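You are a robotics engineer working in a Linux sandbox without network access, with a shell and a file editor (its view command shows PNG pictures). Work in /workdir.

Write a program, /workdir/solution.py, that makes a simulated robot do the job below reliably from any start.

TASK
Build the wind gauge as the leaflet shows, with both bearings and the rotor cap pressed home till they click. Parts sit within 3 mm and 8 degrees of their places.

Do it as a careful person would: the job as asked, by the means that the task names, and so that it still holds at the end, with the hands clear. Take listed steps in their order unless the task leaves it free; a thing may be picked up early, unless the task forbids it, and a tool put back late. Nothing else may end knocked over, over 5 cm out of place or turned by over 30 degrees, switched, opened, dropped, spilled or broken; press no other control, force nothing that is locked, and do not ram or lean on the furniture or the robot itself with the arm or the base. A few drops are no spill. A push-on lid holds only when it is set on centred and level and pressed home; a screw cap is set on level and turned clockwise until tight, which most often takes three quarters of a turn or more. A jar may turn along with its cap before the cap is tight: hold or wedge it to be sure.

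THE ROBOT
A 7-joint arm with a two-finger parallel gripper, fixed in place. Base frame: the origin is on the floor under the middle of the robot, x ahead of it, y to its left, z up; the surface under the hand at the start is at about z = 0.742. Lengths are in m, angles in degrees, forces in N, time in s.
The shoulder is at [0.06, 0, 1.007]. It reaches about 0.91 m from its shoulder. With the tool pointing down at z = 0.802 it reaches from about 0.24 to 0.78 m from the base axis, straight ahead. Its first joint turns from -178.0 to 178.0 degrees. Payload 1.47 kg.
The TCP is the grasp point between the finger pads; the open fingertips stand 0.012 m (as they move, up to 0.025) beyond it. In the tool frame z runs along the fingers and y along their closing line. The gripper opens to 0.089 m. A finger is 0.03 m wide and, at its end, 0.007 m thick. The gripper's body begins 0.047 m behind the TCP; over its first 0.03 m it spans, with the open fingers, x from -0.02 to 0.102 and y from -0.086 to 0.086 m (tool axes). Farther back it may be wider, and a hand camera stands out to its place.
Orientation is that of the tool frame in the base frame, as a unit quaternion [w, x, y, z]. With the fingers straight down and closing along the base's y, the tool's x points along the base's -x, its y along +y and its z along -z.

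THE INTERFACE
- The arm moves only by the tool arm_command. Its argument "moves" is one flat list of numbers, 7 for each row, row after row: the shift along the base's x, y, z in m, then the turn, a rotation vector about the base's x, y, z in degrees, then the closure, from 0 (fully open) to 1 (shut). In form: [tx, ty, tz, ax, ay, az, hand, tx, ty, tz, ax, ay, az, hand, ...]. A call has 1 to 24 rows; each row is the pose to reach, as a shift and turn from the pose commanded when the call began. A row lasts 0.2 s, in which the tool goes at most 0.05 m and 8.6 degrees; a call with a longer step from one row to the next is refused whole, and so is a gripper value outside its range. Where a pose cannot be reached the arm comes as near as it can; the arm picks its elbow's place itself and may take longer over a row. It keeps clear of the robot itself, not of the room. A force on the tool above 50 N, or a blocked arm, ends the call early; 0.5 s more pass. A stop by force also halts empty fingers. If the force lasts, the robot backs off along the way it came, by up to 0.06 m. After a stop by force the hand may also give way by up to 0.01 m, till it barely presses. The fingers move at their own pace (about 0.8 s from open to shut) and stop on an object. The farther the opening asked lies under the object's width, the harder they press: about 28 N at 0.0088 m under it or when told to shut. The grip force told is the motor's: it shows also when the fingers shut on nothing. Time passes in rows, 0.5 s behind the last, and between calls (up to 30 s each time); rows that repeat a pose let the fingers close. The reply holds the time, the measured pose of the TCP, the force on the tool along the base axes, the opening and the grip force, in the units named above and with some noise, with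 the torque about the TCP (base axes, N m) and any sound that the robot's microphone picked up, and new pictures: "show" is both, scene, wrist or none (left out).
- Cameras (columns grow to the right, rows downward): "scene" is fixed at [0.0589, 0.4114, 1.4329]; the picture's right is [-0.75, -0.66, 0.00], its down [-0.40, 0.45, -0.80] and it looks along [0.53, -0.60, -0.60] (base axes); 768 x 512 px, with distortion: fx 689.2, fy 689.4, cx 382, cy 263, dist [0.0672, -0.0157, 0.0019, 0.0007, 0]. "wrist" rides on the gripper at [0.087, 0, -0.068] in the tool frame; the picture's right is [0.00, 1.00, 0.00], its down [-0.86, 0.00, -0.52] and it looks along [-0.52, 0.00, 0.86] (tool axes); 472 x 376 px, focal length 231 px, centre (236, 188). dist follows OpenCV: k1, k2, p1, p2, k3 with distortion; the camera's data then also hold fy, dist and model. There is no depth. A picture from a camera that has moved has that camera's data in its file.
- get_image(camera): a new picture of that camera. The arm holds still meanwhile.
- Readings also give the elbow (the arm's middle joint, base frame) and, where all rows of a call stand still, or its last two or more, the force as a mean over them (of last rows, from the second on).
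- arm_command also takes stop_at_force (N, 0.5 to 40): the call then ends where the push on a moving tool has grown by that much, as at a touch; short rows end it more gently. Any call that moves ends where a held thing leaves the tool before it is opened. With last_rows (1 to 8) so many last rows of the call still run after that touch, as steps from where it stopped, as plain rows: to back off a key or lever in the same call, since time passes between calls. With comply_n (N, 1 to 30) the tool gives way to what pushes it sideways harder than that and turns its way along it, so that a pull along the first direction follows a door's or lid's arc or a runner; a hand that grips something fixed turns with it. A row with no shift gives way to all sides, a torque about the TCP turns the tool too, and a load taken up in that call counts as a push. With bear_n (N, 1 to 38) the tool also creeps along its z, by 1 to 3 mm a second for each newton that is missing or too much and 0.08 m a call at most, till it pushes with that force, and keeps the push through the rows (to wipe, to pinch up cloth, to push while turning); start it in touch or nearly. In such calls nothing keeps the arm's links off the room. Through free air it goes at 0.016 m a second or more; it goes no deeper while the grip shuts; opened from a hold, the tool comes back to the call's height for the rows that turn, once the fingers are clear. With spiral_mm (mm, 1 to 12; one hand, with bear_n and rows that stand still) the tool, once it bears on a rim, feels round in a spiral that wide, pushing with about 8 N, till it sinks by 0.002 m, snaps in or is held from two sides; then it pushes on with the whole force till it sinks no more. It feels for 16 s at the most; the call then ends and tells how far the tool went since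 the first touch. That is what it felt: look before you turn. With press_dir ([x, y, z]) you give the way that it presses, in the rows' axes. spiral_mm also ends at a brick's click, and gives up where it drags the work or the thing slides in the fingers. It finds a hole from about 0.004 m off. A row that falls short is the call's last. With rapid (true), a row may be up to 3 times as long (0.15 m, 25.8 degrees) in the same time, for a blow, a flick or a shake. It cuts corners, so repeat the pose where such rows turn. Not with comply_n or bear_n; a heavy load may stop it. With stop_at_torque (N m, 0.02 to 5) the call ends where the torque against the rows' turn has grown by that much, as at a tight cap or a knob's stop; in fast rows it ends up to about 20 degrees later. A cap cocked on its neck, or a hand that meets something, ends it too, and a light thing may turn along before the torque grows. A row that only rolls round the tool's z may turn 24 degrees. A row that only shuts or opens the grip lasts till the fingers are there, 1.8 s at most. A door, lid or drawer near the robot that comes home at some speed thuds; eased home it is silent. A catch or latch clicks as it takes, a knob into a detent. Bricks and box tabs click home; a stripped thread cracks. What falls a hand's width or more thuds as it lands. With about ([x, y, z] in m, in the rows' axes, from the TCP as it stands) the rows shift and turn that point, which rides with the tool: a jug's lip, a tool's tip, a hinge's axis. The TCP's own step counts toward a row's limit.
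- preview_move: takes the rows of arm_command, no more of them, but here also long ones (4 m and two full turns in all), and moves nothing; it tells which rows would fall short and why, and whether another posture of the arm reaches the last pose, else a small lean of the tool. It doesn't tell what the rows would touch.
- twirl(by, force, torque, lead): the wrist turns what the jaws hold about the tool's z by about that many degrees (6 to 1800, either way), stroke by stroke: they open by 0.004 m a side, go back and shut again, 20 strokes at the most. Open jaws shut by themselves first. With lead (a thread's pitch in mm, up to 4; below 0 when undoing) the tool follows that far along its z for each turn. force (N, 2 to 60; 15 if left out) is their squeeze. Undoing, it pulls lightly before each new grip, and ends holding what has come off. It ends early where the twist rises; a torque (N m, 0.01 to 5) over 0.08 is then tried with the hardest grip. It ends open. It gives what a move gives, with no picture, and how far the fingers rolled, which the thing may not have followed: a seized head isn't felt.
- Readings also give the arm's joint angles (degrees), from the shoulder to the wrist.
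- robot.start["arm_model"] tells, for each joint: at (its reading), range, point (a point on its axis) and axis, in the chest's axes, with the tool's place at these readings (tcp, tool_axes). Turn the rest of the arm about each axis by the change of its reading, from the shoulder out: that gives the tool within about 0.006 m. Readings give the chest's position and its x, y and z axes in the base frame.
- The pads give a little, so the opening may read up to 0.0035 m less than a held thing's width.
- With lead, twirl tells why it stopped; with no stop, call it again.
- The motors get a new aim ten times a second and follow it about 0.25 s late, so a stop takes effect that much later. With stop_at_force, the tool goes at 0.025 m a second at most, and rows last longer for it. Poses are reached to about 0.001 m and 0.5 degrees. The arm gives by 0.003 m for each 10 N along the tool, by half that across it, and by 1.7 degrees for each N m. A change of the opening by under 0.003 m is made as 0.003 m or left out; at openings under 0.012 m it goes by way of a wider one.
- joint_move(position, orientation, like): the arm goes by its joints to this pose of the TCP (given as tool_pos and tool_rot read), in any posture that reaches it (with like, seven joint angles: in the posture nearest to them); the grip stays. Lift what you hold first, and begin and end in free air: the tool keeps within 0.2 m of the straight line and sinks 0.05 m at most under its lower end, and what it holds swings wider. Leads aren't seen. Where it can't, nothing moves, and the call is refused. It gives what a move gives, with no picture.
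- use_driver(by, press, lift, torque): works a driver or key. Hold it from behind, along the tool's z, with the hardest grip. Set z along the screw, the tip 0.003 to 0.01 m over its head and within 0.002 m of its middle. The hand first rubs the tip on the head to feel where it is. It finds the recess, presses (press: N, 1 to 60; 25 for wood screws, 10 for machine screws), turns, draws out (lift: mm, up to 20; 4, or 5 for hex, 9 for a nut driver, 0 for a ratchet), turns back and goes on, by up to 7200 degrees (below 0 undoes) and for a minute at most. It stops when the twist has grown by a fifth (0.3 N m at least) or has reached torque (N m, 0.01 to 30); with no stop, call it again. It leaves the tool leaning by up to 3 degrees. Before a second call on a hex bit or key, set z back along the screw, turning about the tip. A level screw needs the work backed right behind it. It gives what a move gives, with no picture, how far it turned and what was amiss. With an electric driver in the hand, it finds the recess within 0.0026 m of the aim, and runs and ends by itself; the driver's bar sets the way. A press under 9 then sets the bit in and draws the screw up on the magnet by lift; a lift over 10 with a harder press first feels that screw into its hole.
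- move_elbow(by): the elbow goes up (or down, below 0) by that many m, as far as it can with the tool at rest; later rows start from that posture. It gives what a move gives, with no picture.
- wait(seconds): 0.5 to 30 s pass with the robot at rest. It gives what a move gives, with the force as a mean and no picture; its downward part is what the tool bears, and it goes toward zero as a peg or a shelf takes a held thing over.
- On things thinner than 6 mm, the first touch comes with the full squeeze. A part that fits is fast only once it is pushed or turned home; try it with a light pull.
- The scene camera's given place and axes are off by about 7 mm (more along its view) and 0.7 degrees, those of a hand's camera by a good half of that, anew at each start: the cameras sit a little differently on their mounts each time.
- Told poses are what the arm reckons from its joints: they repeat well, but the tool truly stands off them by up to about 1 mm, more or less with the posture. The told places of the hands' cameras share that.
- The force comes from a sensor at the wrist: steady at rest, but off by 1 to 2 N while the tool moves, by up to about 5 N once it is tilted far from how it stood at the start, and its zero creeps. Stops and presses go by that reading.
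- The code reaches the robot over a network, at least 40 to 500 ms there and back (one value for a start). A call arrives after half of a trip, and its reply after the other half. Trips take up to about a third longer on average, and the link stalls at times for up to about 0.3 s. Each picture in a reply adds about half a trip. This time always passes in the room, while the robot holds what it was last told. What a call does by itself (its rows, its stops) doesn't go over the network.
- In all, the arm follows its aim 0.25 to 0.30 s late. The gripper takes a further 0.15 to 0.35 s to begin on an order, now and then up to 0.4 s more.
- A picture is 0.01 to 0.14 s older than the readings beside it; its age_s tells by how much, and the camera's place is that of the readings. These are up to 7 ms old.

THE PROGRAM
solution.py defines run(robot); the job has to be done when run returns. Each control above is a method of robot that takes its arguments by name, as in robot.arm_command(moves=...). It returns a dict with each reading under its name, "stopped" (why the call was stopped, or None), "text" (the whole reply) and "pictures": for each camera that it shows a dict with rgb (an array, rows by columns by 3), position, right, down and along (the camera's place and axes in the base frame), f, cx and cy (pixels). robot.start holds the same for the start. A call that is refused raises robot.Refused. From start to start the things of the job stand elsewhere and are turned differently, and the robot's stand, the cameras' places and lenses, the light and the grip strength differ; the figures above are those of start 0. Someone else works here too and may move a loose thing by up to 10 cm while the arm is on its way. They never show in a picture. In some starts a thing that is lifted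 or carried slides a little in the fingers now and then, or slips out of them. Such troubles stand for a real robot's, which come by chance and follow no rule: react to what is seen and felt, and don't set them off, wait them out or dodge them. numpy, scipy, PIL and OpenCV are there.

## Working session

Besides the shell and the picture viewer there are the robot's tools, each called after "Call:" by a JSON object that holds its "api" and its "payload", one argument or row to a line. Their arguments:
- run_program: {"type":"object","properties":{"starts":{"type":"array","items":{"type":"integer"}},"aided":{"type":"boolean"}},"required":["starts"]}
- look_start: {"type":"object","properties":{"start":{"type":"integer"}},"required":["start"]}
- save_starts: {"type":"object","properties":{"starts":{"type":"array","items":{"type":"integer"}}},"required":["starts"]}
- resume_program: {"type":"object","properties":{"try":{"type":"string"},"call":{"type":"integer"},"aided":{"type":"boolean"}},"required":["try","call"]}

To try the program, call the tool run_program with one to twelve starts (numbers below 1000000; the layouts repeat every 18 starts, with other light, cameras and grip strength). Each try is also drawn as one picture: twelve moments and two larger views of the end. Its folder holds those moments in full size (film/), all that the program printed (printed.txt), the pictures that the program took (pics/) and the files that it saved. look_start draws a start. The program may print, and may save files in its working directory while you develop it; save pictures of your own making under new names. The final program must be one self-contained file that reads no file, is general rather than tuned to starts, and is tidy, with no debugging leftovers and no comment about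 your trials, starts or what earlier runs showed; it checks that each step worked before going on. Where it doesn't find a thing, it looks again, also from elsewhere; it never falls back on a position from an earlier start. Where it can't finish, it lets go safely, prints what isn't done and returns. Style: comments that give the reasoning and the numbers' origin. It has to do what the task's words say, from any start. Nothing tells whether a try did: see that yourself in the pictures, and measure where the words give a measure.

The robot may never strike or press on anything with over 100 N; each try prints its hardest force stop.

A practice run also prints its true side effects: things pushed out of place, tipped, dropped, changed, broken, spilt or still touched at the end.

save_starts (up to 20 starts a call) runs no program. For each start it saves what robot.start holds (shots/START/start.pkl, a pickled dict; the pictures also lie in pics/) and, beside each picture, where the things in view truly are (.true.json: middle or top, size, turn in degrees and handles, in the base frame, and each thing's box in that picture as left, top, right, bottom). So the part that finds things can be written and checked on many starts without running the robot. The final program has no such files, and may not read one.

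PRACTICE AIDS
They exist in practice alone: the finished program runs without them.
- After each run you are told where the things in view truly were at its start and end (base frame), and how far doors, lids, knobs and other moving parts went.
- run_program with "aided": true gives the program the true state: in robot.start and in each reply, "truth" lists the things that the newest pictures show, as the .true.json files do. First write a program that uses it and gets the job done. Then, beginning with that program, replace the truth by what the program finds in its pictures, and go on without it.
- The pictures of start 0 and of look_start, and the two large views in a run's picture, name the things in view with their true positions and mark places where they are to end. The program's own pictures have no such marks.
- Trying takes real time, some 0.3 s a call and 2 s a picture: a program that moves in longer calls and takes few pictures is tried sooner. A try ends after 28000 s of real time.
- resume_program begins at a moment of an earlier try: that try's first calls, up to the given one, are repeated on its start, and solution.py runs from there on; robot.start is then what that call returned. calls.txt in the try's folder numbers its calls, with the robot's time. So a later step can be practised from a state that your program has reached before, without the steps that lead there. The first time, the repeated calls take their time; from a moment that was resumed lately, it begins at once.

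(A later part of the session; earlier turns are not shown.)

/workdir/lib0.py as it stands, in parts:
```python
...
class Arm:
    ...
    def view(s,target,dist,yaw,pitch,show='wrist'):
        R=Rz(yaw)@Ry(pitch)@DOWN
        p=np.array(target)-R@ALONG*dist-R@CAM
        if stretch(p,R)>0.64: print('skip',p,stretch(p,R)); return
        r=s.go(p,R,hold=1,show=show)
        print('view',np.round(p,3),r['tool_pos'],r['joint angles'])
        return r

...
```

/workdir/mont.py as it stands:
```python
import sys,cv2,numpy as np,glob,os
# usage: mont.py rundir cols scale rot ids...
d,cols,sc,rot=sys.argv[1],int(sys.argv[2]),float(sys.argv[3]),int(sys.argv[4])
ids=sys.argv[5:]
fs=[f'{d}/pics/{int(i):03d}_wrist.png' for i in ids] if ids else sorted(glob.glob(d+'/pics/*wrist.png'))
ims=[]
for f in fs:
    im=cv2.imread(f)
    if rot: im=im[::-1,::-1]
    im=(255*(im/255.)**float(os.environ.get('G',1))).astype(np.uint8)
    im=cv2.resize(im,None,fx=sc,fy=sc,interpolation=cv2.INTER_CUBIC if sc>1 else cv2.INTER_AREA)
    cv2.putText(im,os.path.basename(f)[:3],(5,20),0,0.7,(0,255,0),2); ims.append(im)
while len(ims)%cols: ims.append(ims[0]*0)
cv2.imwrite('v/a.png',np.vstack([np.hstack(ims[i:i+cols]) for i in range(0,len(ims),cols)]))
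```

View /workdir/v/a.png

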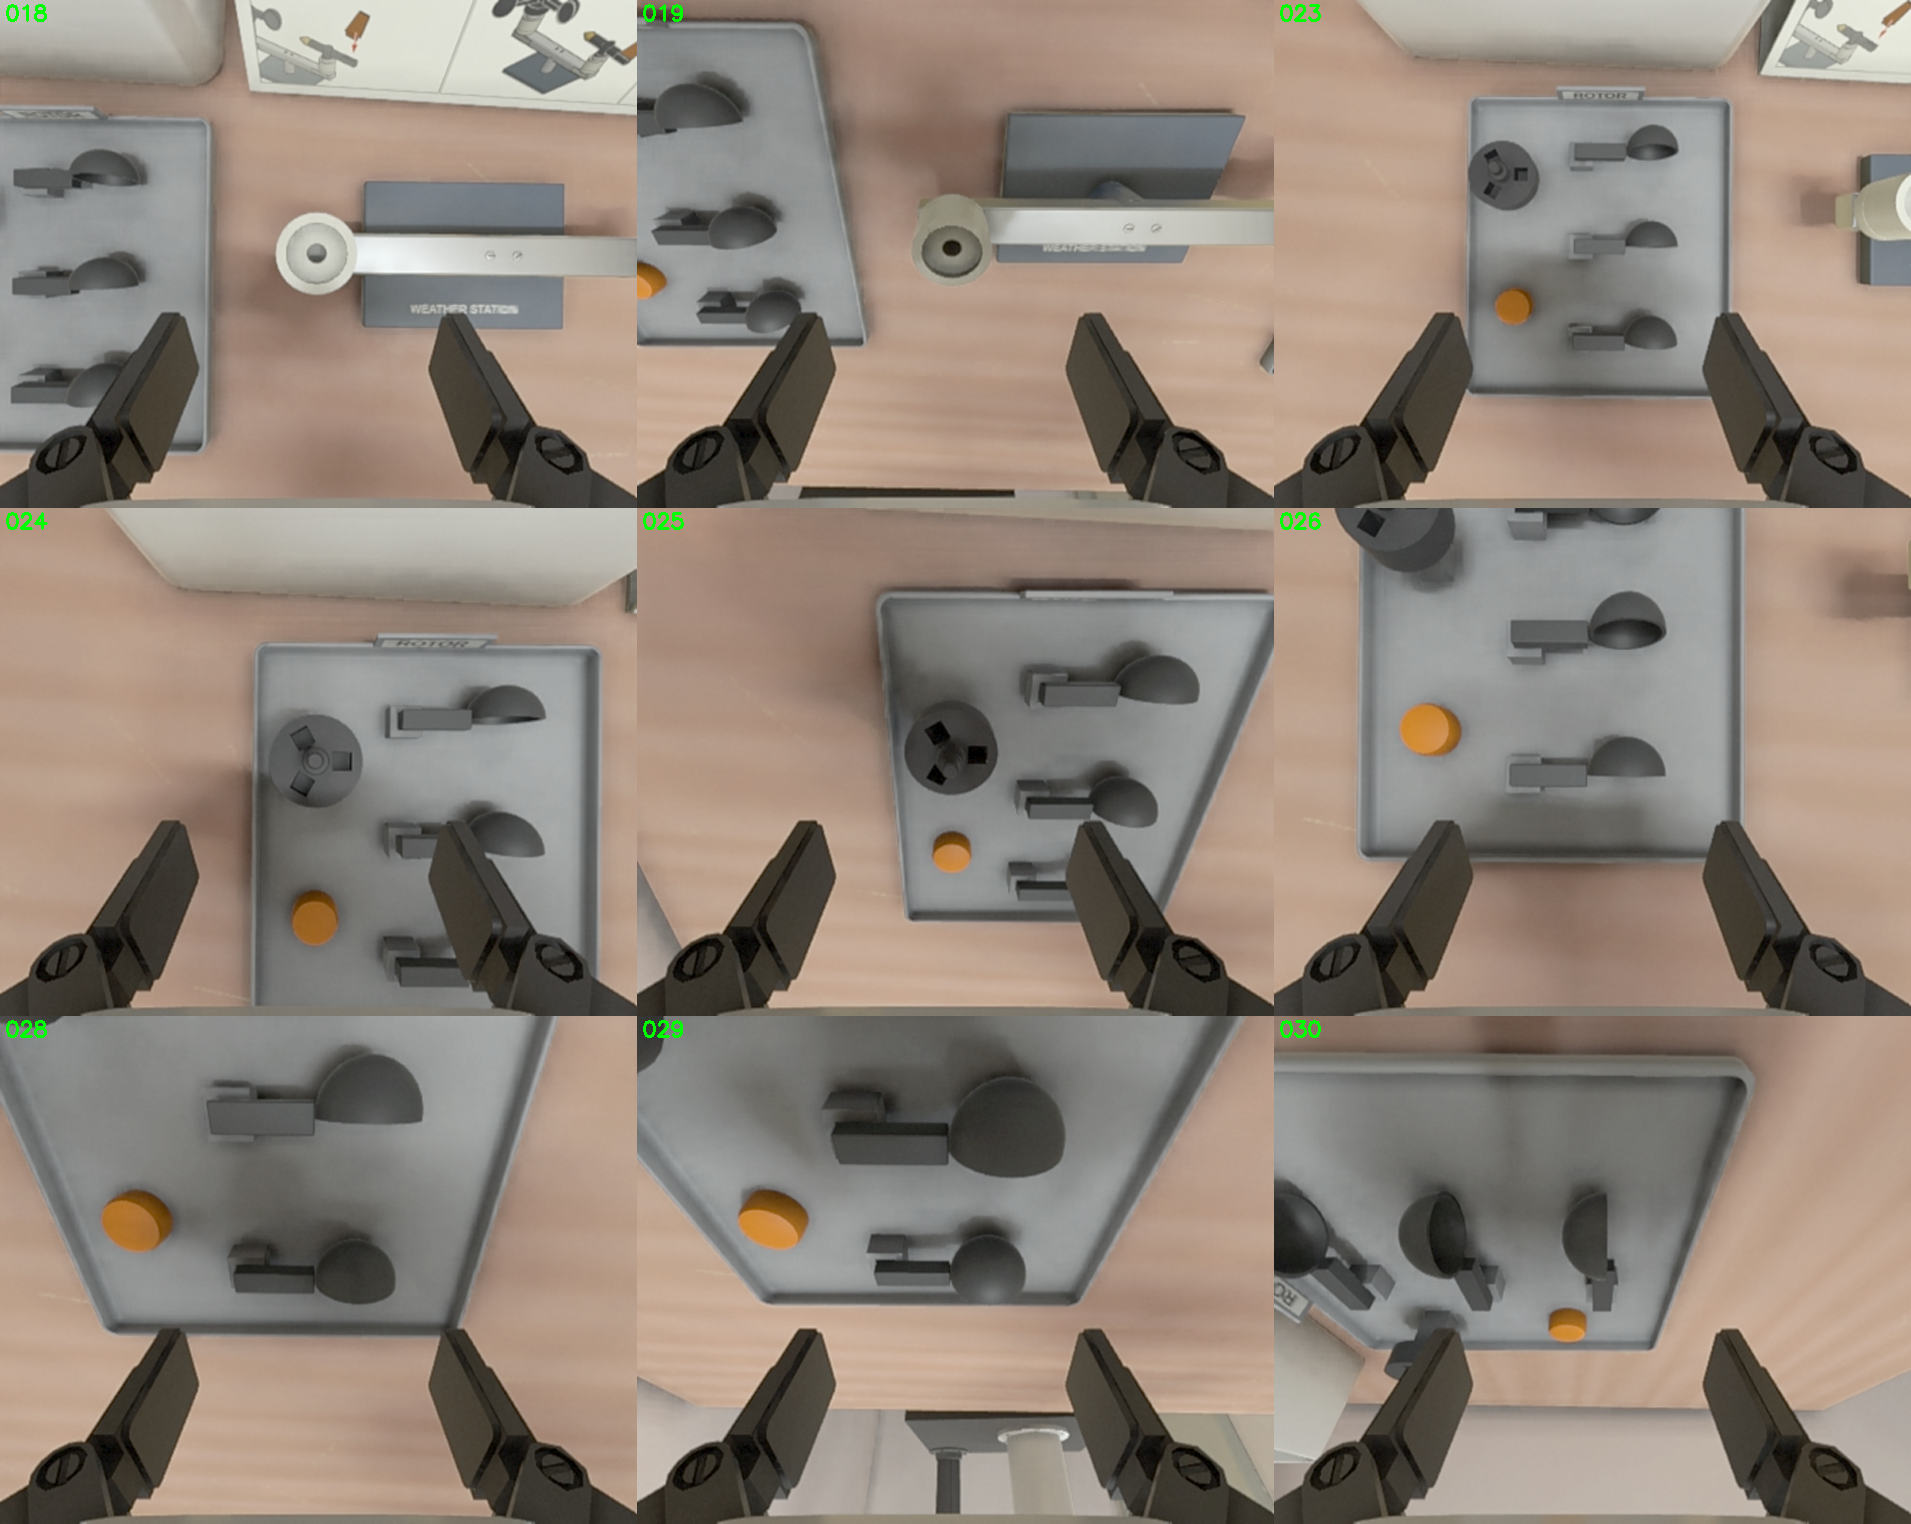

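```bash
cd /workdir && G=0.6 python3 mont.py runs/003_start0 3 1.35 1 32 33 37 39 40 43 44 45; cp v/a.png v/b.png
```

```text
(no output)
```

View /workdir/v/b.png

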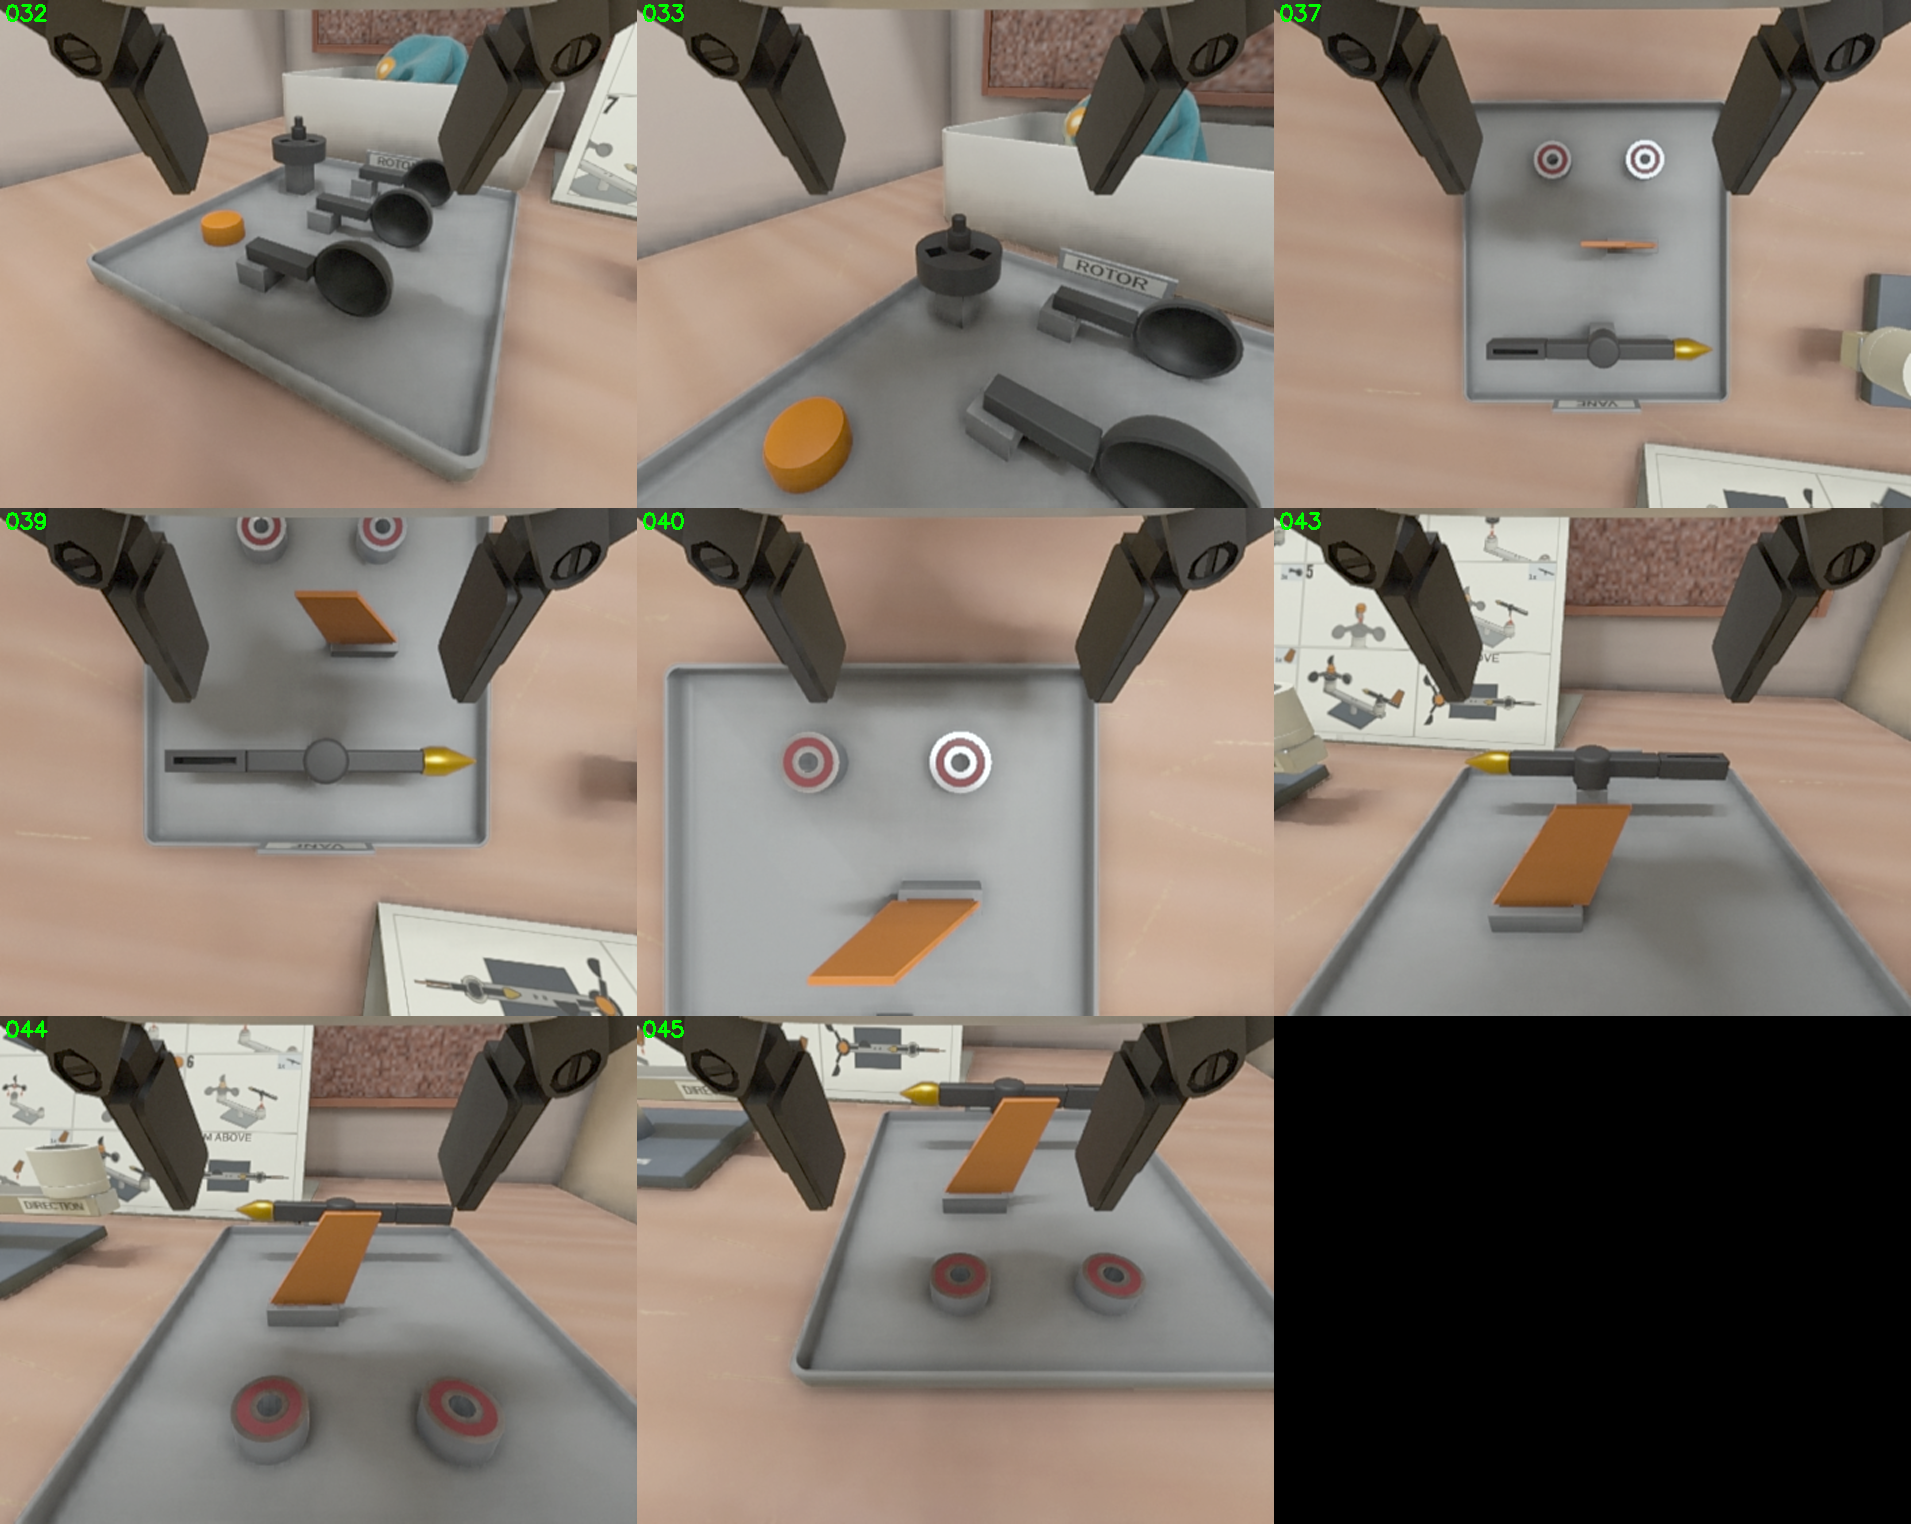

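```bash
cd /workdir && mkdir -p src && cat > src/a_geom.py <<'EOF'
import cv2
import numpy as np
from scipy.ndimage import map_coordinates
from scipy.spatial import ConvexHull
from scipy.spatial.transform import Rotation

MM = 0.001
UP = np.array([0.0, 0.0, 1.0])


# ---------------------------------------------------------------- poses (4 x 4 matrices)

def shift(x=0.0, y=0.0, z=0.0):
    T = np.eye(4)
    T[:3, 3] = x, y, z
    return T


def turn(x=0.0, y=0.0, z=0.0):
    """A rotation vector in degrees as a pose."""
    T = np.eye(4)
    T[:3, :3] = Rotation.from_rotvec([x, y, z], degrees=True).as_matrix()
    return T


def inv(T):
    return np.linalg.inv(T)


def apply(T, points):
    return np.asarray(points) @ T[:3, :3].T + T[:3, 3]


def rotvec(R):
    return Rotation.from_matrix(R[:3, :3]).as_rotvec(degrees=True)


def yaw_of(T):
    return np.degrees(np.arctan2(T[1, 0] - T[0, 1], T[0, 0] + T[1, 1]))


def tilt_of(T):
    return np.degrees(np.arccos(np.clip(T[2, 2], -1, 1)))


def upright(position, yaw):
    return shift(*position) @ turn(z=yaw)


def wrap(angle, period=360.0):
    return (angle + period / 2) % period - period / 2


def unit(v):
    v = np.asarray(v, float)
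    return v / np.maximum(np.linalg.norm(v, axis=-1, keepdims=True), 1e-12)


# ---------------------------------------------------------------- edge models

class Shape:
    """A thing's edges as points with tangents, and convex solids that hide edges.

    It is built from sizes in mm and answers in m.
    """

    def __init__(self, spacing=1.5):
        self.spacing = spacing
        self.points, self.tangents = np.zeros((0, 3)), np.zeros((0, 3))
        self.solids, self.cones, self.domes = [], [], []

    def _steps(self, length):
        n = max(2, int(round(length / self.spacing)))
        return (np.arange(n)[:, None] + 0.5) / n

    def _add(self, points, tangents):
        self.points = np.vstack([self.points, points * MM])
        self.tangents = np.vstack([self.tangents, np.broadcast_to(tangents, points.shape)])

    @staticmethod
    def _spokes(axis, fractions):
        u = unit(np.cross(axis, [0.3, 0.5, 0.1]))
        return np.cos(2 * np.pi * fractions) * u + np.sin(2 * np.pi * fractions) * np.cross(axis, u)

    def solid(self, corners):
        corners = np.asarray(corners, float) * MM
        planes = np.unique(np.round(ConvexHull(corners).equations, 6), axis=0)
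        self.solids.append((planes, corners))
        return self

    def line(self, a, b):
        a, b = np.array(a, float), np.array(b, float)
        self._add(a + (b - a) * self._steps(np.linalg.norm(b - a)), unit(b - a))
        return self

    def loop(self, corners):
        for a, b in zip(corners, np.roll(corners, 1, axis=0)):
            self.line(a, b)
        return self

    def circle(self, centre, radius, axis=UP):
        spokes = self._spokes(axis, self._steps(2 * np.pi * radius))
        self._add(centre + radius * spokes, np.cross(axis, spokes))
        return self

    def prism(self, corners, depth):
        corners = np.array(corners, float)
        for corner in corners:
            self.line(corner, corner + depth)
        return self.loop(corners).loop(corners + depth).solid(np.vstack([corners, corners + depth]))

    def box(self, x0, x1, half_width, z0, z1):
        return self.prism(rectangle(x0, x1, half_width, z0), [0, 0, z1 - z0])

    def cone(self, a, b, radius_a, radius_b):
        a, b = np.array(a, float), np.array(b, float)
        spokes = self._spokes(unit(b - a), np.arange(24)[:, None] / 24)
        self.cones.append((a, b, radius_a, radius_b))
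        return self.solid(np.vstack([a + radius_a * spokes, b + radius_b * spokes]))

    def cylinder(self, radius, z0, z1, x=0.0):
        self.circle([x, 0, z0], radius).circle([x, 0, z1], radius)
        return self.cone([x, 0, z0], [x, 0, z1], radius, radius)

    def dome(self, centre, radius, axis):
        centre, axis = np.array(centre, float), np.array(axis, float)
        spokes = self._spokes(axis, np.arange(16)[:, None] / 16)
        rings = [np.cos(a) * spokes + np.sin(a) * axis for a in np.radians([0, 22, 45, 67, 85])]
        self.domes.append((centre, radius, axis))
        return self.circle(centre, radius, axis).solid(centre + radius * np.vstack(rings))

    def edges(self, eye):
        """The sharp edges, and the outlines of the round surfaces as seen from eye."""
        seen = Shape(self.spacing)
        seen.points, seen.tangents = self.points, self.tangents
        for a, b, radius_a, radius_b in self.cones:
            axis, ray = unit(b - a), eye / MM - a
            across = ray - axis * (ray @ axis)
            radius_at_eye = radius_a + (radius_b - radius_a) * (ray @ axis) / np.linalg.norm(b - a)
            cos = radius_at_eye / max(np.linalg.norm(across), 1e-9)
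            if abs(cos) < 0.8:
                for side in (-1, 1):
                    spoke = cos * unit(across) + side * np.sqrt(1 - cos ** 2) * np.cross(axis, unit(across))
                    seen.line(a + radius_a * spoke, b + radius_b * spoke)
        for centre, radius, axis in self.domes:
            ray = eye / MM - centre
            cos = min(radius / np.linalg.norm(ray), 1.0)
            spokes = self._spokes(unit(ray), self._steps(2 * np.pi * radius))
            normals = cos * unit(ray) + np.sqrt(1 - cos ** 2) * spokes
            on_dome = normals @ axis > 0
            seen._add(centre + radius * normals[on_dome], np.cross(unit(ray), spokes[on_dome]))
        return seen.points, seen.tangents

    def hides(self, points, eye, margin):
        """Which points lie behind one of the solids, these being grown by margin."""
        hidden = np.zeros(len(points), bool)
        for planes, _ in self.solids:
            outside = points @ planes[:, :3].T + planes[:, 3] - margin
            rate = (eye - points) @ planes[:, :3].T
            rate[np.abs(rate) < 1e-12] = 1e-12
            cut = -outside / rate
            enter = np.where(rate < 0, cut, 0).max(axis=1, initial=0)
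            leave = np.where(rate > 0, cut, 1).min(axis=1, initial=1)
            hidden |= enter < leave
        return hidden


def rectangle(x0, x1, half_width, z):
    return np.array([[x0, -half_width, z], [x1, -half_width, z], [x1, half_width, z], [x0, half_width, z]], float)


EOF
cat > crop.py <<'EOF'
import sys,cv2,numpy as np,os
# crop.py scale cols file:x:y:w:h ...
sc=float(sys.argv[1]); cols=int(sys.argv[2]); ims=[]
for a in sys.argv[3:]:
    f,x,y,w,h=a.split(':'); x,y,w,h=map(int,(x,y,w,h))
    im=cv2.imread(f)[y:y+h,x:x+w]; im=(255*(im/255.)**float(os.environ.get('G',0.6))).astype(np.uint8)
    ims.append(cv2.resize(im,None,fx=sc,fy=sc,interpolation=cv2.INTER_CUBIC))
while len(ims)%cols: ims.append(ims[0]*0)
cv2.imwrite('v/a.png',np.vstack([np.hstack(ims[i:i+cols]) for i in range(0,len(ims),cols)]))
EOF
P=runs/003_start0/pics; python3 crop.py 4 4 $P/018_wrist.png:186:138:100:100 $P/019_wrist.png:186:130:100:100 $P/024_wrist.png:186:138:100:100 $P/033_wrist.png:186:128:100:100 $P/032_wrist.png:210:130:100:100 $P/039_wrist.png:270:138:100:100 $P/043_wrist.png:186:138:100:100 $P/044_wrist.png:186:138:100:100; cat $P/024_wrist.json
```

```text
{"position": [0.7021, 0.1808, 0.9475], "right": [-0.0844, -0.9965, -0.0026], "down": [-0.9964, 0.0844, 0.0074], "along": [-0.0071, 0.0033, -1.0], "f": 231.1, "cx": 236.0, "cy": 188.0, "age_s": 0.028}
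```

View /workdir/v/a.png

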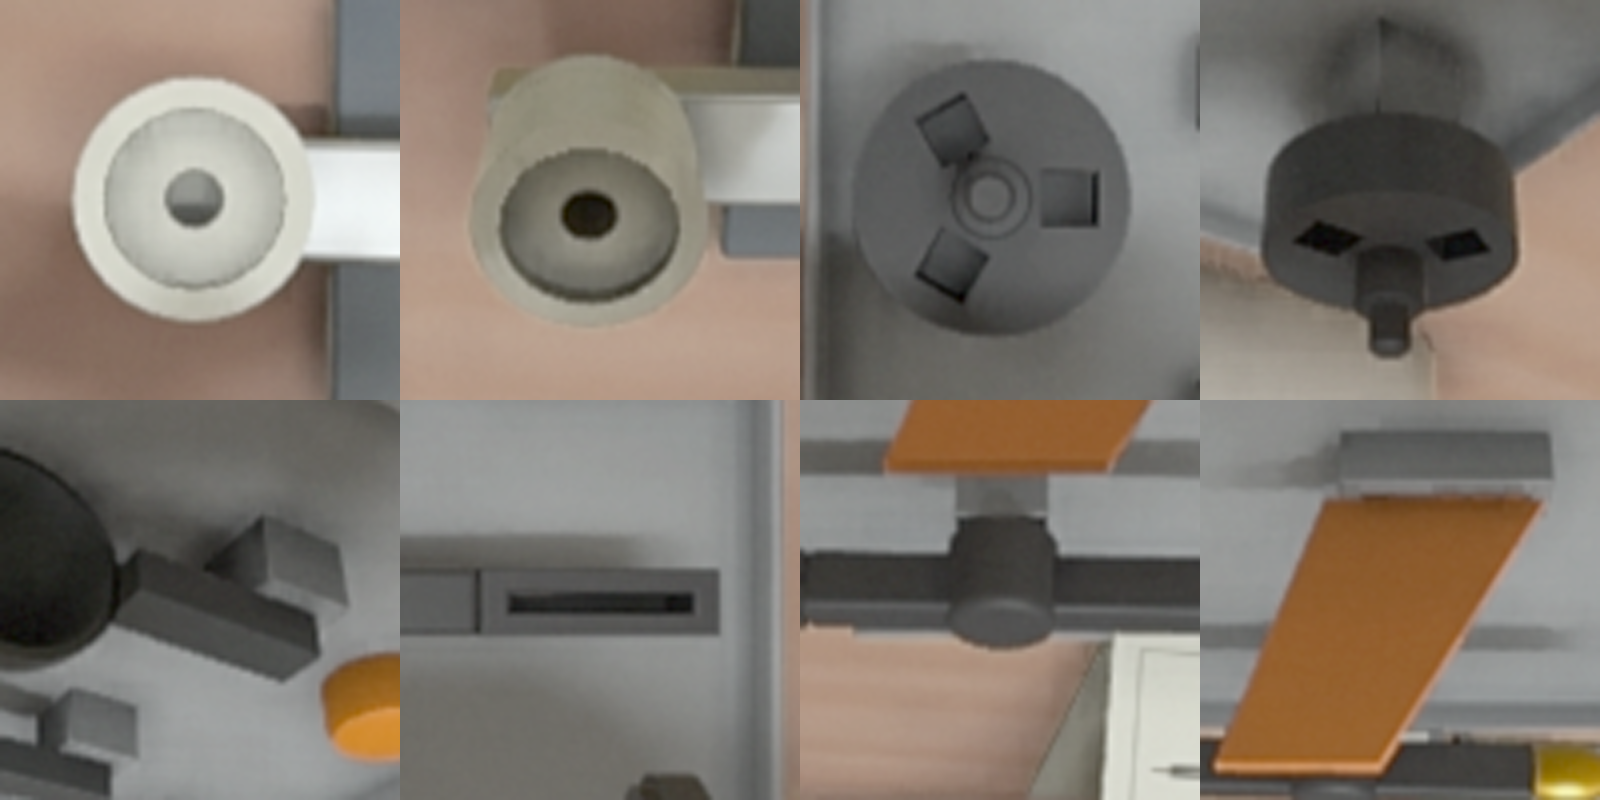

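```bash
cd /workdir && cat > src/c_vision.py <<'EOF'
# ---------------------------------------------------------------- measuring in pictures

def finger_tip(width):
    """How far the fingertips stand beyond the TCP: 12 mm when open, 25 mm at most, on 55 mm links."""
    return np.sqrt(0.055 ** 2 - (width / 2 - 0.009) ** 2) - 0.030


def hand_shape(width):
    """The fingers, their links and the palm in the tool frame, as things that hide edges."""
    shape, half, tip = Shape(), width / 2 / MM, finger_tip(width) / MM
    for side in (-1, 1):
        pad = [(half, tip), (half + 7, tip), (half, tip - 50), (half + 18, tip - 45)]
        link = [(half + 2, tip - 45), (half + 26, tip - 42), (half + 36, tip - 62), (50, -90), (8, -90)]
        for outline, reach in ((pad, 16), (link, 20)):
            shape.solid([(x, side * y, z) for y, z in outline for x in (-reach, reach)])
    return shape.solid([(x, y, z) for x in (-38, 38) for y in (-60, 60) for z in (-51, -100)])


class View:
    """A picture of the hand camera, with the told poses of camera and tool."""

    def __init__(self, reply):
        picture = reply['pictures']['wrist']
        self.rgb = picture['rgb'].astype(np.float32)
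        self.f = picture['f']
        self.centre = np.array([picture['cx'], picture['cy']]) - 0.5  # pixel middles are whole numbers here
        self.camera = shift(*picture['position'])
        axes = np.array([picture['right'], picture['down'], picture['along']]).T
        self.camera[:3, :3] = Rotation.from_matrix(axes).as_matrix()
        self.tool = reply['tool']
        self.hand = hand_shape(reply['width'])
        # The weakest brightness slope that counts as an edge, from the picture's own grain.
        smooth = cv2.blur(self.rgb, (1, 3))
        self.faint = max(1.5, 2.2 * np.median(np.linalg.norm(smooth[:, 2:] - smooth[:, :-2], axis=2)) / 2)

    def pixels(self, points):
        return self.centre + self.f * points[..., :2] / np.maximum(points[..., 2:], 1e-3)

    def inside(self, pixels, border):
        size = np.array(self.rgb.shape[1::-1])
        return np.all((pixels > border) & (pixels < size - 1 - border), axis=-1)

    def colours(self, pixels):
        rows_columns = np.moveaxis(pixels[..., ::-1], -1, 0)
        return np.stack([map_coordinates(self.rgb[..., c], rows_columns, order=1, mode='nearest')
                         for c in range(3)], axis=-1)

    def edge_offsets(self, pixels, normals, reach):
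        """How far along each normal the likeliest edge lies (pixels), and how clear it is (0 to 1)."""
        steps = np.arange(-reach - 1.5, reach + 1.75, 0.5)
        along = normals[:, ::-1] * [1, -1]
        line = pixels[:, None] + steps[:, None] * normals[:, None]
        profile = sum(self.colours(line + k * along[:, None]) for k in (-1, 0, 1)) / 3
        slope = np.linalg.norm(profile[:, 4:] - profile[:, :-4], axis=2) / 2
        before, here, after = slope[:, :-2], slope[:, 1:-1], slope[:, 2:]
        steps = steps[3:-3]
        clear = np.clip(1 - self.faint / np.maximum(here, 1e-6), 0, 1) * (here >= before) * (here > after)
        best = np.argmax(clear * np.sqrt(here) * np.exp(-(steps / reach) ** 2), axis=1)
        pick = np.arange(len(pixels)), best
        bend = np.minimum(before[pick] - 2 * here[pick] + after[pick], -1e-6)
        return steps[best] + np.clip(0.25 * (before[pick] - after[pick]) / bend, -0.5, 0.5), clear[pick]


class Body:
    """A shape at a pose: in the base frame, or in the tool frame while it is held."""

    def __init__(self, shape, pose, held=False):
        self.shape, self.pose, self.held = shape, pose, held

    def pose_in(self, view):
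        return view.tool @ self.pose if self.held else self.pose


def visible_edges(body, view, mount, others=()):
    """The body's edge points that the view can see: their index, place, pixel and normal in the picture."""
    camera, pose = view.camera @ mount, body.pose_in(view)
    eye = apply(inv(pose), camera[:3, 3])
    points, tangents = body.shape.edges(eye)
    to_camera = inv(camera) @ pose
    ahead = apply(to_camera, points)
    pixels = view.pixels(ahead)
    step = view.pixels(apply(to_camera, points + 0.1 * MM * tangents)) - pixels
    end_on = np.linalg.norm(step, axis=1) < 0.3 * 0.1 * MM * view.f / np.maximum(ahead[:, 2], 1e-3)
    keep = (ahead[:, 2] > 0.03) & view.inside(pixels, 3) & ~end_on
    keep[keep] = ~body.shape.hides(points[keep], eye, -0.15 * MM)
    covers = [(view.hand, view.tool, 1.5 * MM)]
    covers += [(other.shape, other.pose_in(view), -0.15 * MM) for other in others if other is not body]
    for shape, place, margin in covers:
        local = inv(place) @ pose
        keep[keep] = ~shape.hides(apply(local, points[keep]), apply(local, eye), margin)
    return np.flatnonzero(keep), points[keep], pixels[keep], unit(step[keep])[:, ::-1] * [1, -1]


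EOF
cat > dev.py <<'EOF'
import json,glob,os,pickle,sys
for _f in ('a_geom','b_shapes','c_vision','d_find'):
    if os.path.exists(f'/workdir/src/{_f}.py'): exec(open(f'/workdir/src/{_f}.py').read())
np.set_printoptions(precision=4,suppress=True,linewidth=170)
CAM_T=shift(0.0859,-0.0018,-0.0669); CAM_T[:3,:3]=np.array([[0,1,0],[-0.8557,0,-0.5175],[-0.5175,0,0.8557]]).T
def loadview(run,i,width=0.0888):
    p=json.load(open(f'{run}/pics/{i:03d}_wrist.json')); p['rgb']=cv2.imread(f'{run}/pics/{i:03d}_wrist.png')[...,::-1].copy()
    v=View({'pictures':{'wrist':p},'tool':None,'width':width}); v.tool=v.camera@inv(CAM_T); v.n=i
    return v
def overlay(view,bodies,mount,sc=3,crop=None,g=0.6,half=None):
    im=(255*(view.rgb[...,::-1]/255.)**g).astype(np.uint8)
    im=cv2.resize(im,None,fx=sc,fy=sc,interpolation=cv2.INTER_CUBIC)
    for b in bodies:
        _,_,px,_=visible_edges(b,view,mount,bodies)
        for p in (px+0.5)*sc-0.5: cv2.circle(im,(int(round(p[0])),int(round(p[1]))),1 if sc>=3 else 0,(0,255,0),-1)
    if crop is not None:
        c=view.pixels(apply(inv(view.camera@mount),crop))
        h=half or 60; c=np.clip(c,h,np.array([472,376])-h).astype(int)
        im=im[int((c[1]-h)*sc):int((c[1]-h)*sc)+int(2*h*sc),int((c[0]-h)*sc):int((c[0]-h)*sc)+int(2*h*sc)].copy()
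    cv2.putText(im,str(getattr(view,'n','')),(5,20),0,0.6,(0,255,255),2)
    return im
def sheet(ims,cols,f='v/a.png'):
    ims=list(ims)
    while len(ims)%cols: ims.append(ims[0]*0)
    cv2.imwrite(f,np.vstack([np.hstack(ims[i:i+cols]) for i in range(0,len(ims),cols)]))
def small(x): return shift(*x[:3])@turn(*np.degrees(x[3:]))
def show(T): return f'{np.round(T[:3,3]*1000,2)} {np.round(rotvec(T),2)}'
EOF
cat > dims.py <<'EOF'
from dev import *
D=dict(
 stand=dict(px=75,py=55,pz=8,bx=130,by=12,b0=48,b1=62,hx=110,hr=20.5,hz=92,pr=15.5,fz=84,fr=5),
 hub=dict(r=24,h=17,s0=8.6,s1=18.6,sw=5,br=6.4,bh=11,pr=4,ph=19),
 scoop=dict(x0=-6,x1=36,w=6,h=10,cx=55.5,cr=21,cz=5,cy=0),
 vane=dict(r=12,h=22,x0=-53,x1=44,x2=88,w=6,z0=6,z1=18,z2=18.5,z3=6,s0=49,s1=83,sw=2,n0=-66,n1=-80),
 fin=dict(a0=-20,a1=20,b0=12,b1=40,h=55,t=1.5),
 bearing=dict(r=15,h=14,a=12.3,b=8,c=4.6),
 cap=dict(r=15,h=16,c=1),
 tray=dict(x=110,y=125,h=12,t=3),
)
def mk(n,d):
    d=type('D',(),d); s=Shape(4 if n in('tray',) else 1.5)
    if n=='stand':
        s.box(-d.px,d.px,d.py,0,d.pz).box(-d.bx,d.bx,d.by,d.b0,d.b1)
        for x in (-d.hx,d.hx): s.cylinder(d.hr,d.b1,d.hz,x).circle([x,0,d.hz],d.pr).circle([x,0,d.fz],d.fr)
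    if n=='hub':
        s.cylinder(d.r,-d.h,0).cylinder(d.br,0,d.bh).cylinder(d.pr,d.bh,d.ph)
        for a in (0,120,240): s.loop(apply(turn(z=a),rectangle(d.s0,d.s1,d.sw,0)))
    if n=='scoop': s.box(d.x0,d.x1,d.w,0,d.h).dome([d.cx,d.cy,d.cz],d.cr,[0,1,0])
    if n=='vane':
        s.cylinder(d.r,0,d.h).box(d.x0,d.x1,d.w,d.z0,d.z1).box(d.x1,d.x2,d.w,d.z3,d.z2).loop(rectangle(d.s0,d.s1,d.sw,d.z2))
        s.solid([(x,r*np.cos(a),12+r*np.sin(a)) for x,r in((d.x0+1,8),(d.n0,7),(d.n1,1)) for a in np.arange(8)*np.pi/4])
    if n=='fin': s.prism([[d.a0,-d.t,0],[d.a1,-d.t,0],[d.b1,-d.t,d.h],[d.b0,-d.t,d.h]],[0,2*d.t,0])
    if n=='bearing':
        s.cylinder(d.r,0,d.h)
        for r in (d.a,d.b,d.c): s.circle([0,0,d.h],r)
    if n=='cap': s.cylinder(d.r,0,d.h-d.c)
    if n=='tray': s.loop(rectangle(-d.x,d.x,d.y,d.h))
    return s
def bundle(things,views,mount,free,reaches,fixf=True,vs=0.0003):
    # things: (name, Body, sigma6); free: [(name,key)]
    nb=len(things); nv=len(views)
    for v in views:
        if not hasattr(v,'d'): v.d=np.zeros(3)
    D0={k:D[k[0]][k[1]] for k in free}
    for reach in reaches:
        N=6+6*nb+len(free)+1+3*nv; H=np.zeros((N,N)); g=np.zeros(N); tot=[]
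        for n,b,_ in things: b.shape=mk(n,D[n])
        alt={k:mk(k[0],{**D[k[0]],k[1]:D[k[0]][k[1]]+1e-5}) for k in free}
        for vi,v in enumerate(views):
            bodies=[t[1] for t in things if not hasattr(t[1],'only') or v.n in t[1].only]
            for bi,(n,b,_) in enumerate(things):
                if b not in bodies: continue
                idx,p,px,nr=visible_edges(b,v,mount,bodies)
                if len(idx)<10: continue
                off,w=v.edge_offsets(px,nr,reach)
                M=inv(v.camera@mount)@b.pose_in(v); pc=apply(M,p)
                gc=np.c_[nr,-(nr*pc[:,:2]).sum(1)/pc[:,2]]*(v.f/pc[:,2:]); gb=gc@M[:3,:3]
                J=np.zeros((len(p),N)); J[:,:3]=-gc; J[:,3:6]=-np.cross(pc,gc)
                J[:,6+6*bi:12+6*bi]=np.c_[gb,np.cross(p,gb)]
                for ki,k in enumerate(free):
                    if k[0]==n:
                        q=alt[k].edges(inv(M)[:3,3])[0]
                        if len(q)==len(b.shape.edges(inv(M)[:3,3])[0]): J[:,6+6*nb+ki]=((q[idx]-p)*gb).sum(1)/1e-5
                J[:,6+6*nb+len(free)]=(nr*pc[:,:2]).sum(1)/pc[:,2]
                if not b.held: J[:,N-3*nv+3*vi:N-3*nv+3*vi+3]=-gc@(v.camera@mount)[:3,:3].T
                w=w/(1+(off/max(0.4,reach/3))**2)**2; tot+=list(off[w>0.05])
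                H+=J.T@(J*w[:,None]); g+=J.T@(w*off)
        sig=np.r_[[.01]*3,[.02]*3,np.concatenate([t[2] for t in things]),[2.]*len(free),1e-6 if fixf else 5,[vs]*(3*nv)]
        cur=np.zeros(N); cur[N-3*nv:]=np.concatenate([v.d for v in views]); cur[6+6*nb:6+6*nb+len(free)]=[D[k[0]][k[1]]-D0[k] for k in free]
        x=np.linalg.solve(H+np.diag(1/sig**2),g-cur/sig**2)
        mount=mount@small(x[:6])
        for bi,t in enumerate(things): t[1].pose=t[1].pose@small(x[6+6*bi:12+6*bi])
        for ki,k in enumerate(free): D[k[0]][k[1]]+=x[6+6*nb+ki]
        for vi,v in enumerate(views):
            v.f+=x[6+6*nb+len(free)]; dd=x[N-3*nv+3*vi:N-3*nv+3*vi+3]; v.d+=dd; v.camera[:3,3]+=dd; v.tool[:3,3]+=dd
        print(reach,len(tot),round(np.std(tot),3),show(mount),round(views[0].f,2))
    for n,b,_ in things: b.shape=mk(n,D[n])
    return mount
if __name__=='__main__':
    views=[loadview('runs/003_start0',i) for i in (16,18,19,23,24,25,26,28,29,30,32,33,37,39,40,43,44,45)]
    flat=[.01,.01,.01,1e-6,1e-6,.1]; full=[.01]*3+[.03]*3; rnd=[.01,.01,.01,1e-6,1e-6,1e-6]
    T=[('stand',upright([.643,-.187,.742],-95),flat),('hub',upright([.701,.179,.793],-95),full),
    *[('scoop',upright([x,y,.762],-95)@shift(-.0352,-.0075),full) for x,y in((.726,.086),(.651,.093),(.576,.099))],
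    ('vane',upright([.629,-.489,.776],-91)@shift(-.003),full),('fin',upright([.554,-.471,.759],-91)@shift(-.01),full),
    ('bearing',upright([.485,-.449,.746],-91),rnd),('bearing',upright([.484,-.524,.746],-91),rnd),('cap',upright([.602,.188,.746],-91),rnd),
    ('tray',upright([.559,-.491,.742],-91),flat),('tray',upright([.645,.113,.742],-95),flat)]
    things=[(n,Body(mk(n,D[n]),p),s) for n,p,s in T]
    mount=bundle([(n,b,[1e-6]*6) for n,b,s in things],views,np.eye(4),[],[10,8,6],vs=1e-6)
    mount=bundle(things,views,mount,[],[6,4,4])
    free=[(n,k) for n in D for k in D[n] if (n,k) not in(('scoop','x0'),('fin','a0'),('stand','hz'),('tray','h'),('cap','h'))]
    mount=bundle(things,views,mount,free,[5,4,4,3,3,3,2,2,2])
    mount=bundle(things,views,mount,free,[2,1.5,1.5],fixf=False)
    for n in D: print(n,{k:round(float(x),2) for k,x in D[n].items()})
    for n,b,_ in things: print(n,show(b.pose))
    print(np.array([v.d*1000 for v in views]).T.round(2))
    pickle.dump((D,mount,[(n,b.pose) for n,b,_ in things]),open('dims.pkl','wb'))
    B=[t[1] for t in things]; V={v.n:v for v in views}
    sheet([overlay(V[i],B,mount,3,apply(B[k].pose,c),half=65) for i,k,c in((19,0,[-.1,0,.08]),(24,1,[0,0,0]),(33,1,[0,0,0]),(32,4,[.035,0,0]),(29,4,[.035,0,0]),(39,5,[.045,0,0]),(39,5,[-.04,0,0]),(43,5,[.04,0,0]),(44,6,[.01,0,.03]),(45,7,[0,0,0]),(33,9,[0,0,0]),(44,0,[.1,0,.07]))],4)
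EOF
python3 dims.py
```

```text
10 17714 2.848 [ 1.21  1.04 -1.44] [ 0.32 -0.03 -0.07] 231.1
8 18008 2.245 [ 1.98  1.7  -2.37] [ 0.51 -0.03 -0.11] 231.1
6 17862 1.739 [ 2.5   2.02 -2.92] [ 0.6  -0.04 -0.14] 231.1
6 18277 1.667 [ 3.2   1.95 -3.42] [ 0.62 -0.1  -0.12] 231.1
4 18035 1.065 [ 3.55  1.96 -3.88] [ 0.61 -0.11 -0.13] 231.1
4 18269 0.949 [ 3.78  1.83 -4.27] [ 0.56 -0.12 -0.11] 231.1
5 18700 1.076 [ 3.89  1.51 -4.17] [ 0.49 -0.07 -0.15] 231.1
4 18870 0.816 [ 3.82  1.29 -4.13] [ 0.45 -0.02 -0.16] 231.1
4 19086 0.745 [ 3.73  1.19 -4.15] [ 0.42  0.02 -0.16] 231.1
3 19062 0.603 [ 3.68  1.21 -4.18] [ 0.41  0.04 -0.15] 231.1
3 19076 0.583 [ 3.62  1.23 -4.21] [ 0.4   0.06 -0.15] 231.1
3 18987 0.576 [ 3.54  1.24 -4.23] [ 0.4   0.08 -0.15] 231.1
2 18158 0.438 [ 3.5   1.23 -4.23] [ 0.39  0.1  -0.15] 231.1
2 18121 0.426 [ 3.47  1.21 -4.24] [ 0.38  0.1  -0.15] 231.1
2 18116 0.42 [ 3.46  1.2  -4.24] [ 0.37  0.11 -0.15] 231.1
2 18111 0.418 [ 3.45  1.22 -4.2 ] [ 0.37  0.11 -0.16] 231.03
1.5 17080 0.341 [ 3.44  1.21 -4.21] [ 0.37  0.11 -0.16] 231.06
1.5 17047 0.339 [ 3.43  1.21 -4.22] [ 0.37  0.11 -0.16] 231.07
stand {'px': 74.41, 'py': 54.65, 'pz': 13.48, 'bx': 128.86, 'by': 11.17, 'b0': 46.05, 'b1': 62.69, 'hx': 109.65, 'hr': 20.03, 'hz': 92.0, 'pr': 15.09, 'fz': 84.0, 'fr': 5.0}
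hub {'r': 23.81, 'h': 15.81, 's0': 8.52, 's1': 18.33, 'sw': 4.87, 'br': 5.96, 'bh': 10.11, 'pr': 3.05, 'ph': 18.22}
scoop {'x0': -6.0, 'x1': 34.02, 'w': 5.76, 'h': 9.04, 'cx': 54.71, 'cr': 20.74, 'cz': 4.26, 'cy': 0.14}
vane {'r': 11.75, 'h': 19.37, 'x0': -49.79, 'x1': 41.77, 'x2': 88.36, 'w': 5.9, 'z0': 5.89, 'z1': 17.71, 'z2': 18.14, 'z3': 5.39, 's0': 49.89, 's1': 83.02, 'sw': 1.84, 'n0': -66.0, 'n1': -80.0}
fin {'a0': -20.0, 'a1': 23.92, 'b0': 13.04, 'b1': 40.57, 'h': 55.52, 't': 1.51}
bearing {'r': 15.09, 'h': 13.98, 'a': 12.36, 'b': 7.79, 'c': 4.78}
cap {'r': 13.73, 'h': 16.0, 'c': 0.85}
tray {'x': 108.6, 'y': 125.0, 'h': 12.0, 't': 3.0}
stand [ 642.33 -186.66  741.05] [  0.    -0.   -95.21]
hub [700.74 178.99 792.87] [ -0.37   0.16 -95.1 ]
scoop [720.69 120.77 761.39] [  0.4   -0.48 -95.34]
scoop [645.76 127.64 761.61] [ -0.27  -0.02 -95.17]
scoop [571.06 134.46 761.53] [ -0.72   0.15 -95.25]
vane [ 629.1  -486.08  775.64] [  0.87   0.97 -90.76]
fin [ 554.09 -459.52  756.81] [ -0.32  -0.04 -90.88]
bearing [ 484.28 -448.88  744.78] [  0.   0. -91.]
bearing [ 483.13 -524.09  744.46] [  0.   0. -91.]
cap [601.15 187.76 744.67] [ -0.  -0. -91.]
tray [ 559.18 -490.12  741.77] [ -0.     0.   -90.84]
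tray [645.11 112.78 743.26] [  0.     0.   -95.32]
[[ 0.06 -0.   -0.13 -0.07 -0.14 -0.09 -0.02 -0.03  0.02 -0.02  0.3   0.13  0.18  0.27 -0.4   0.14 -0.01 -0.18]
 [-0.02  0.45 -0.3   0.12  0.04 -0.11  0.15  0.26 -0.11 -0.26 -0.02  0.08 -0.21  0.04 -0.26 -0.09  0.27 -0.03]
 [-0.24  0.1   0.03  0.02  0.08  0.14  0.16  0.15  0.24 -0.07  0.24 -0.07 -0.02  0.12  0.1  -0.31 -0.29 -0.39]]
```

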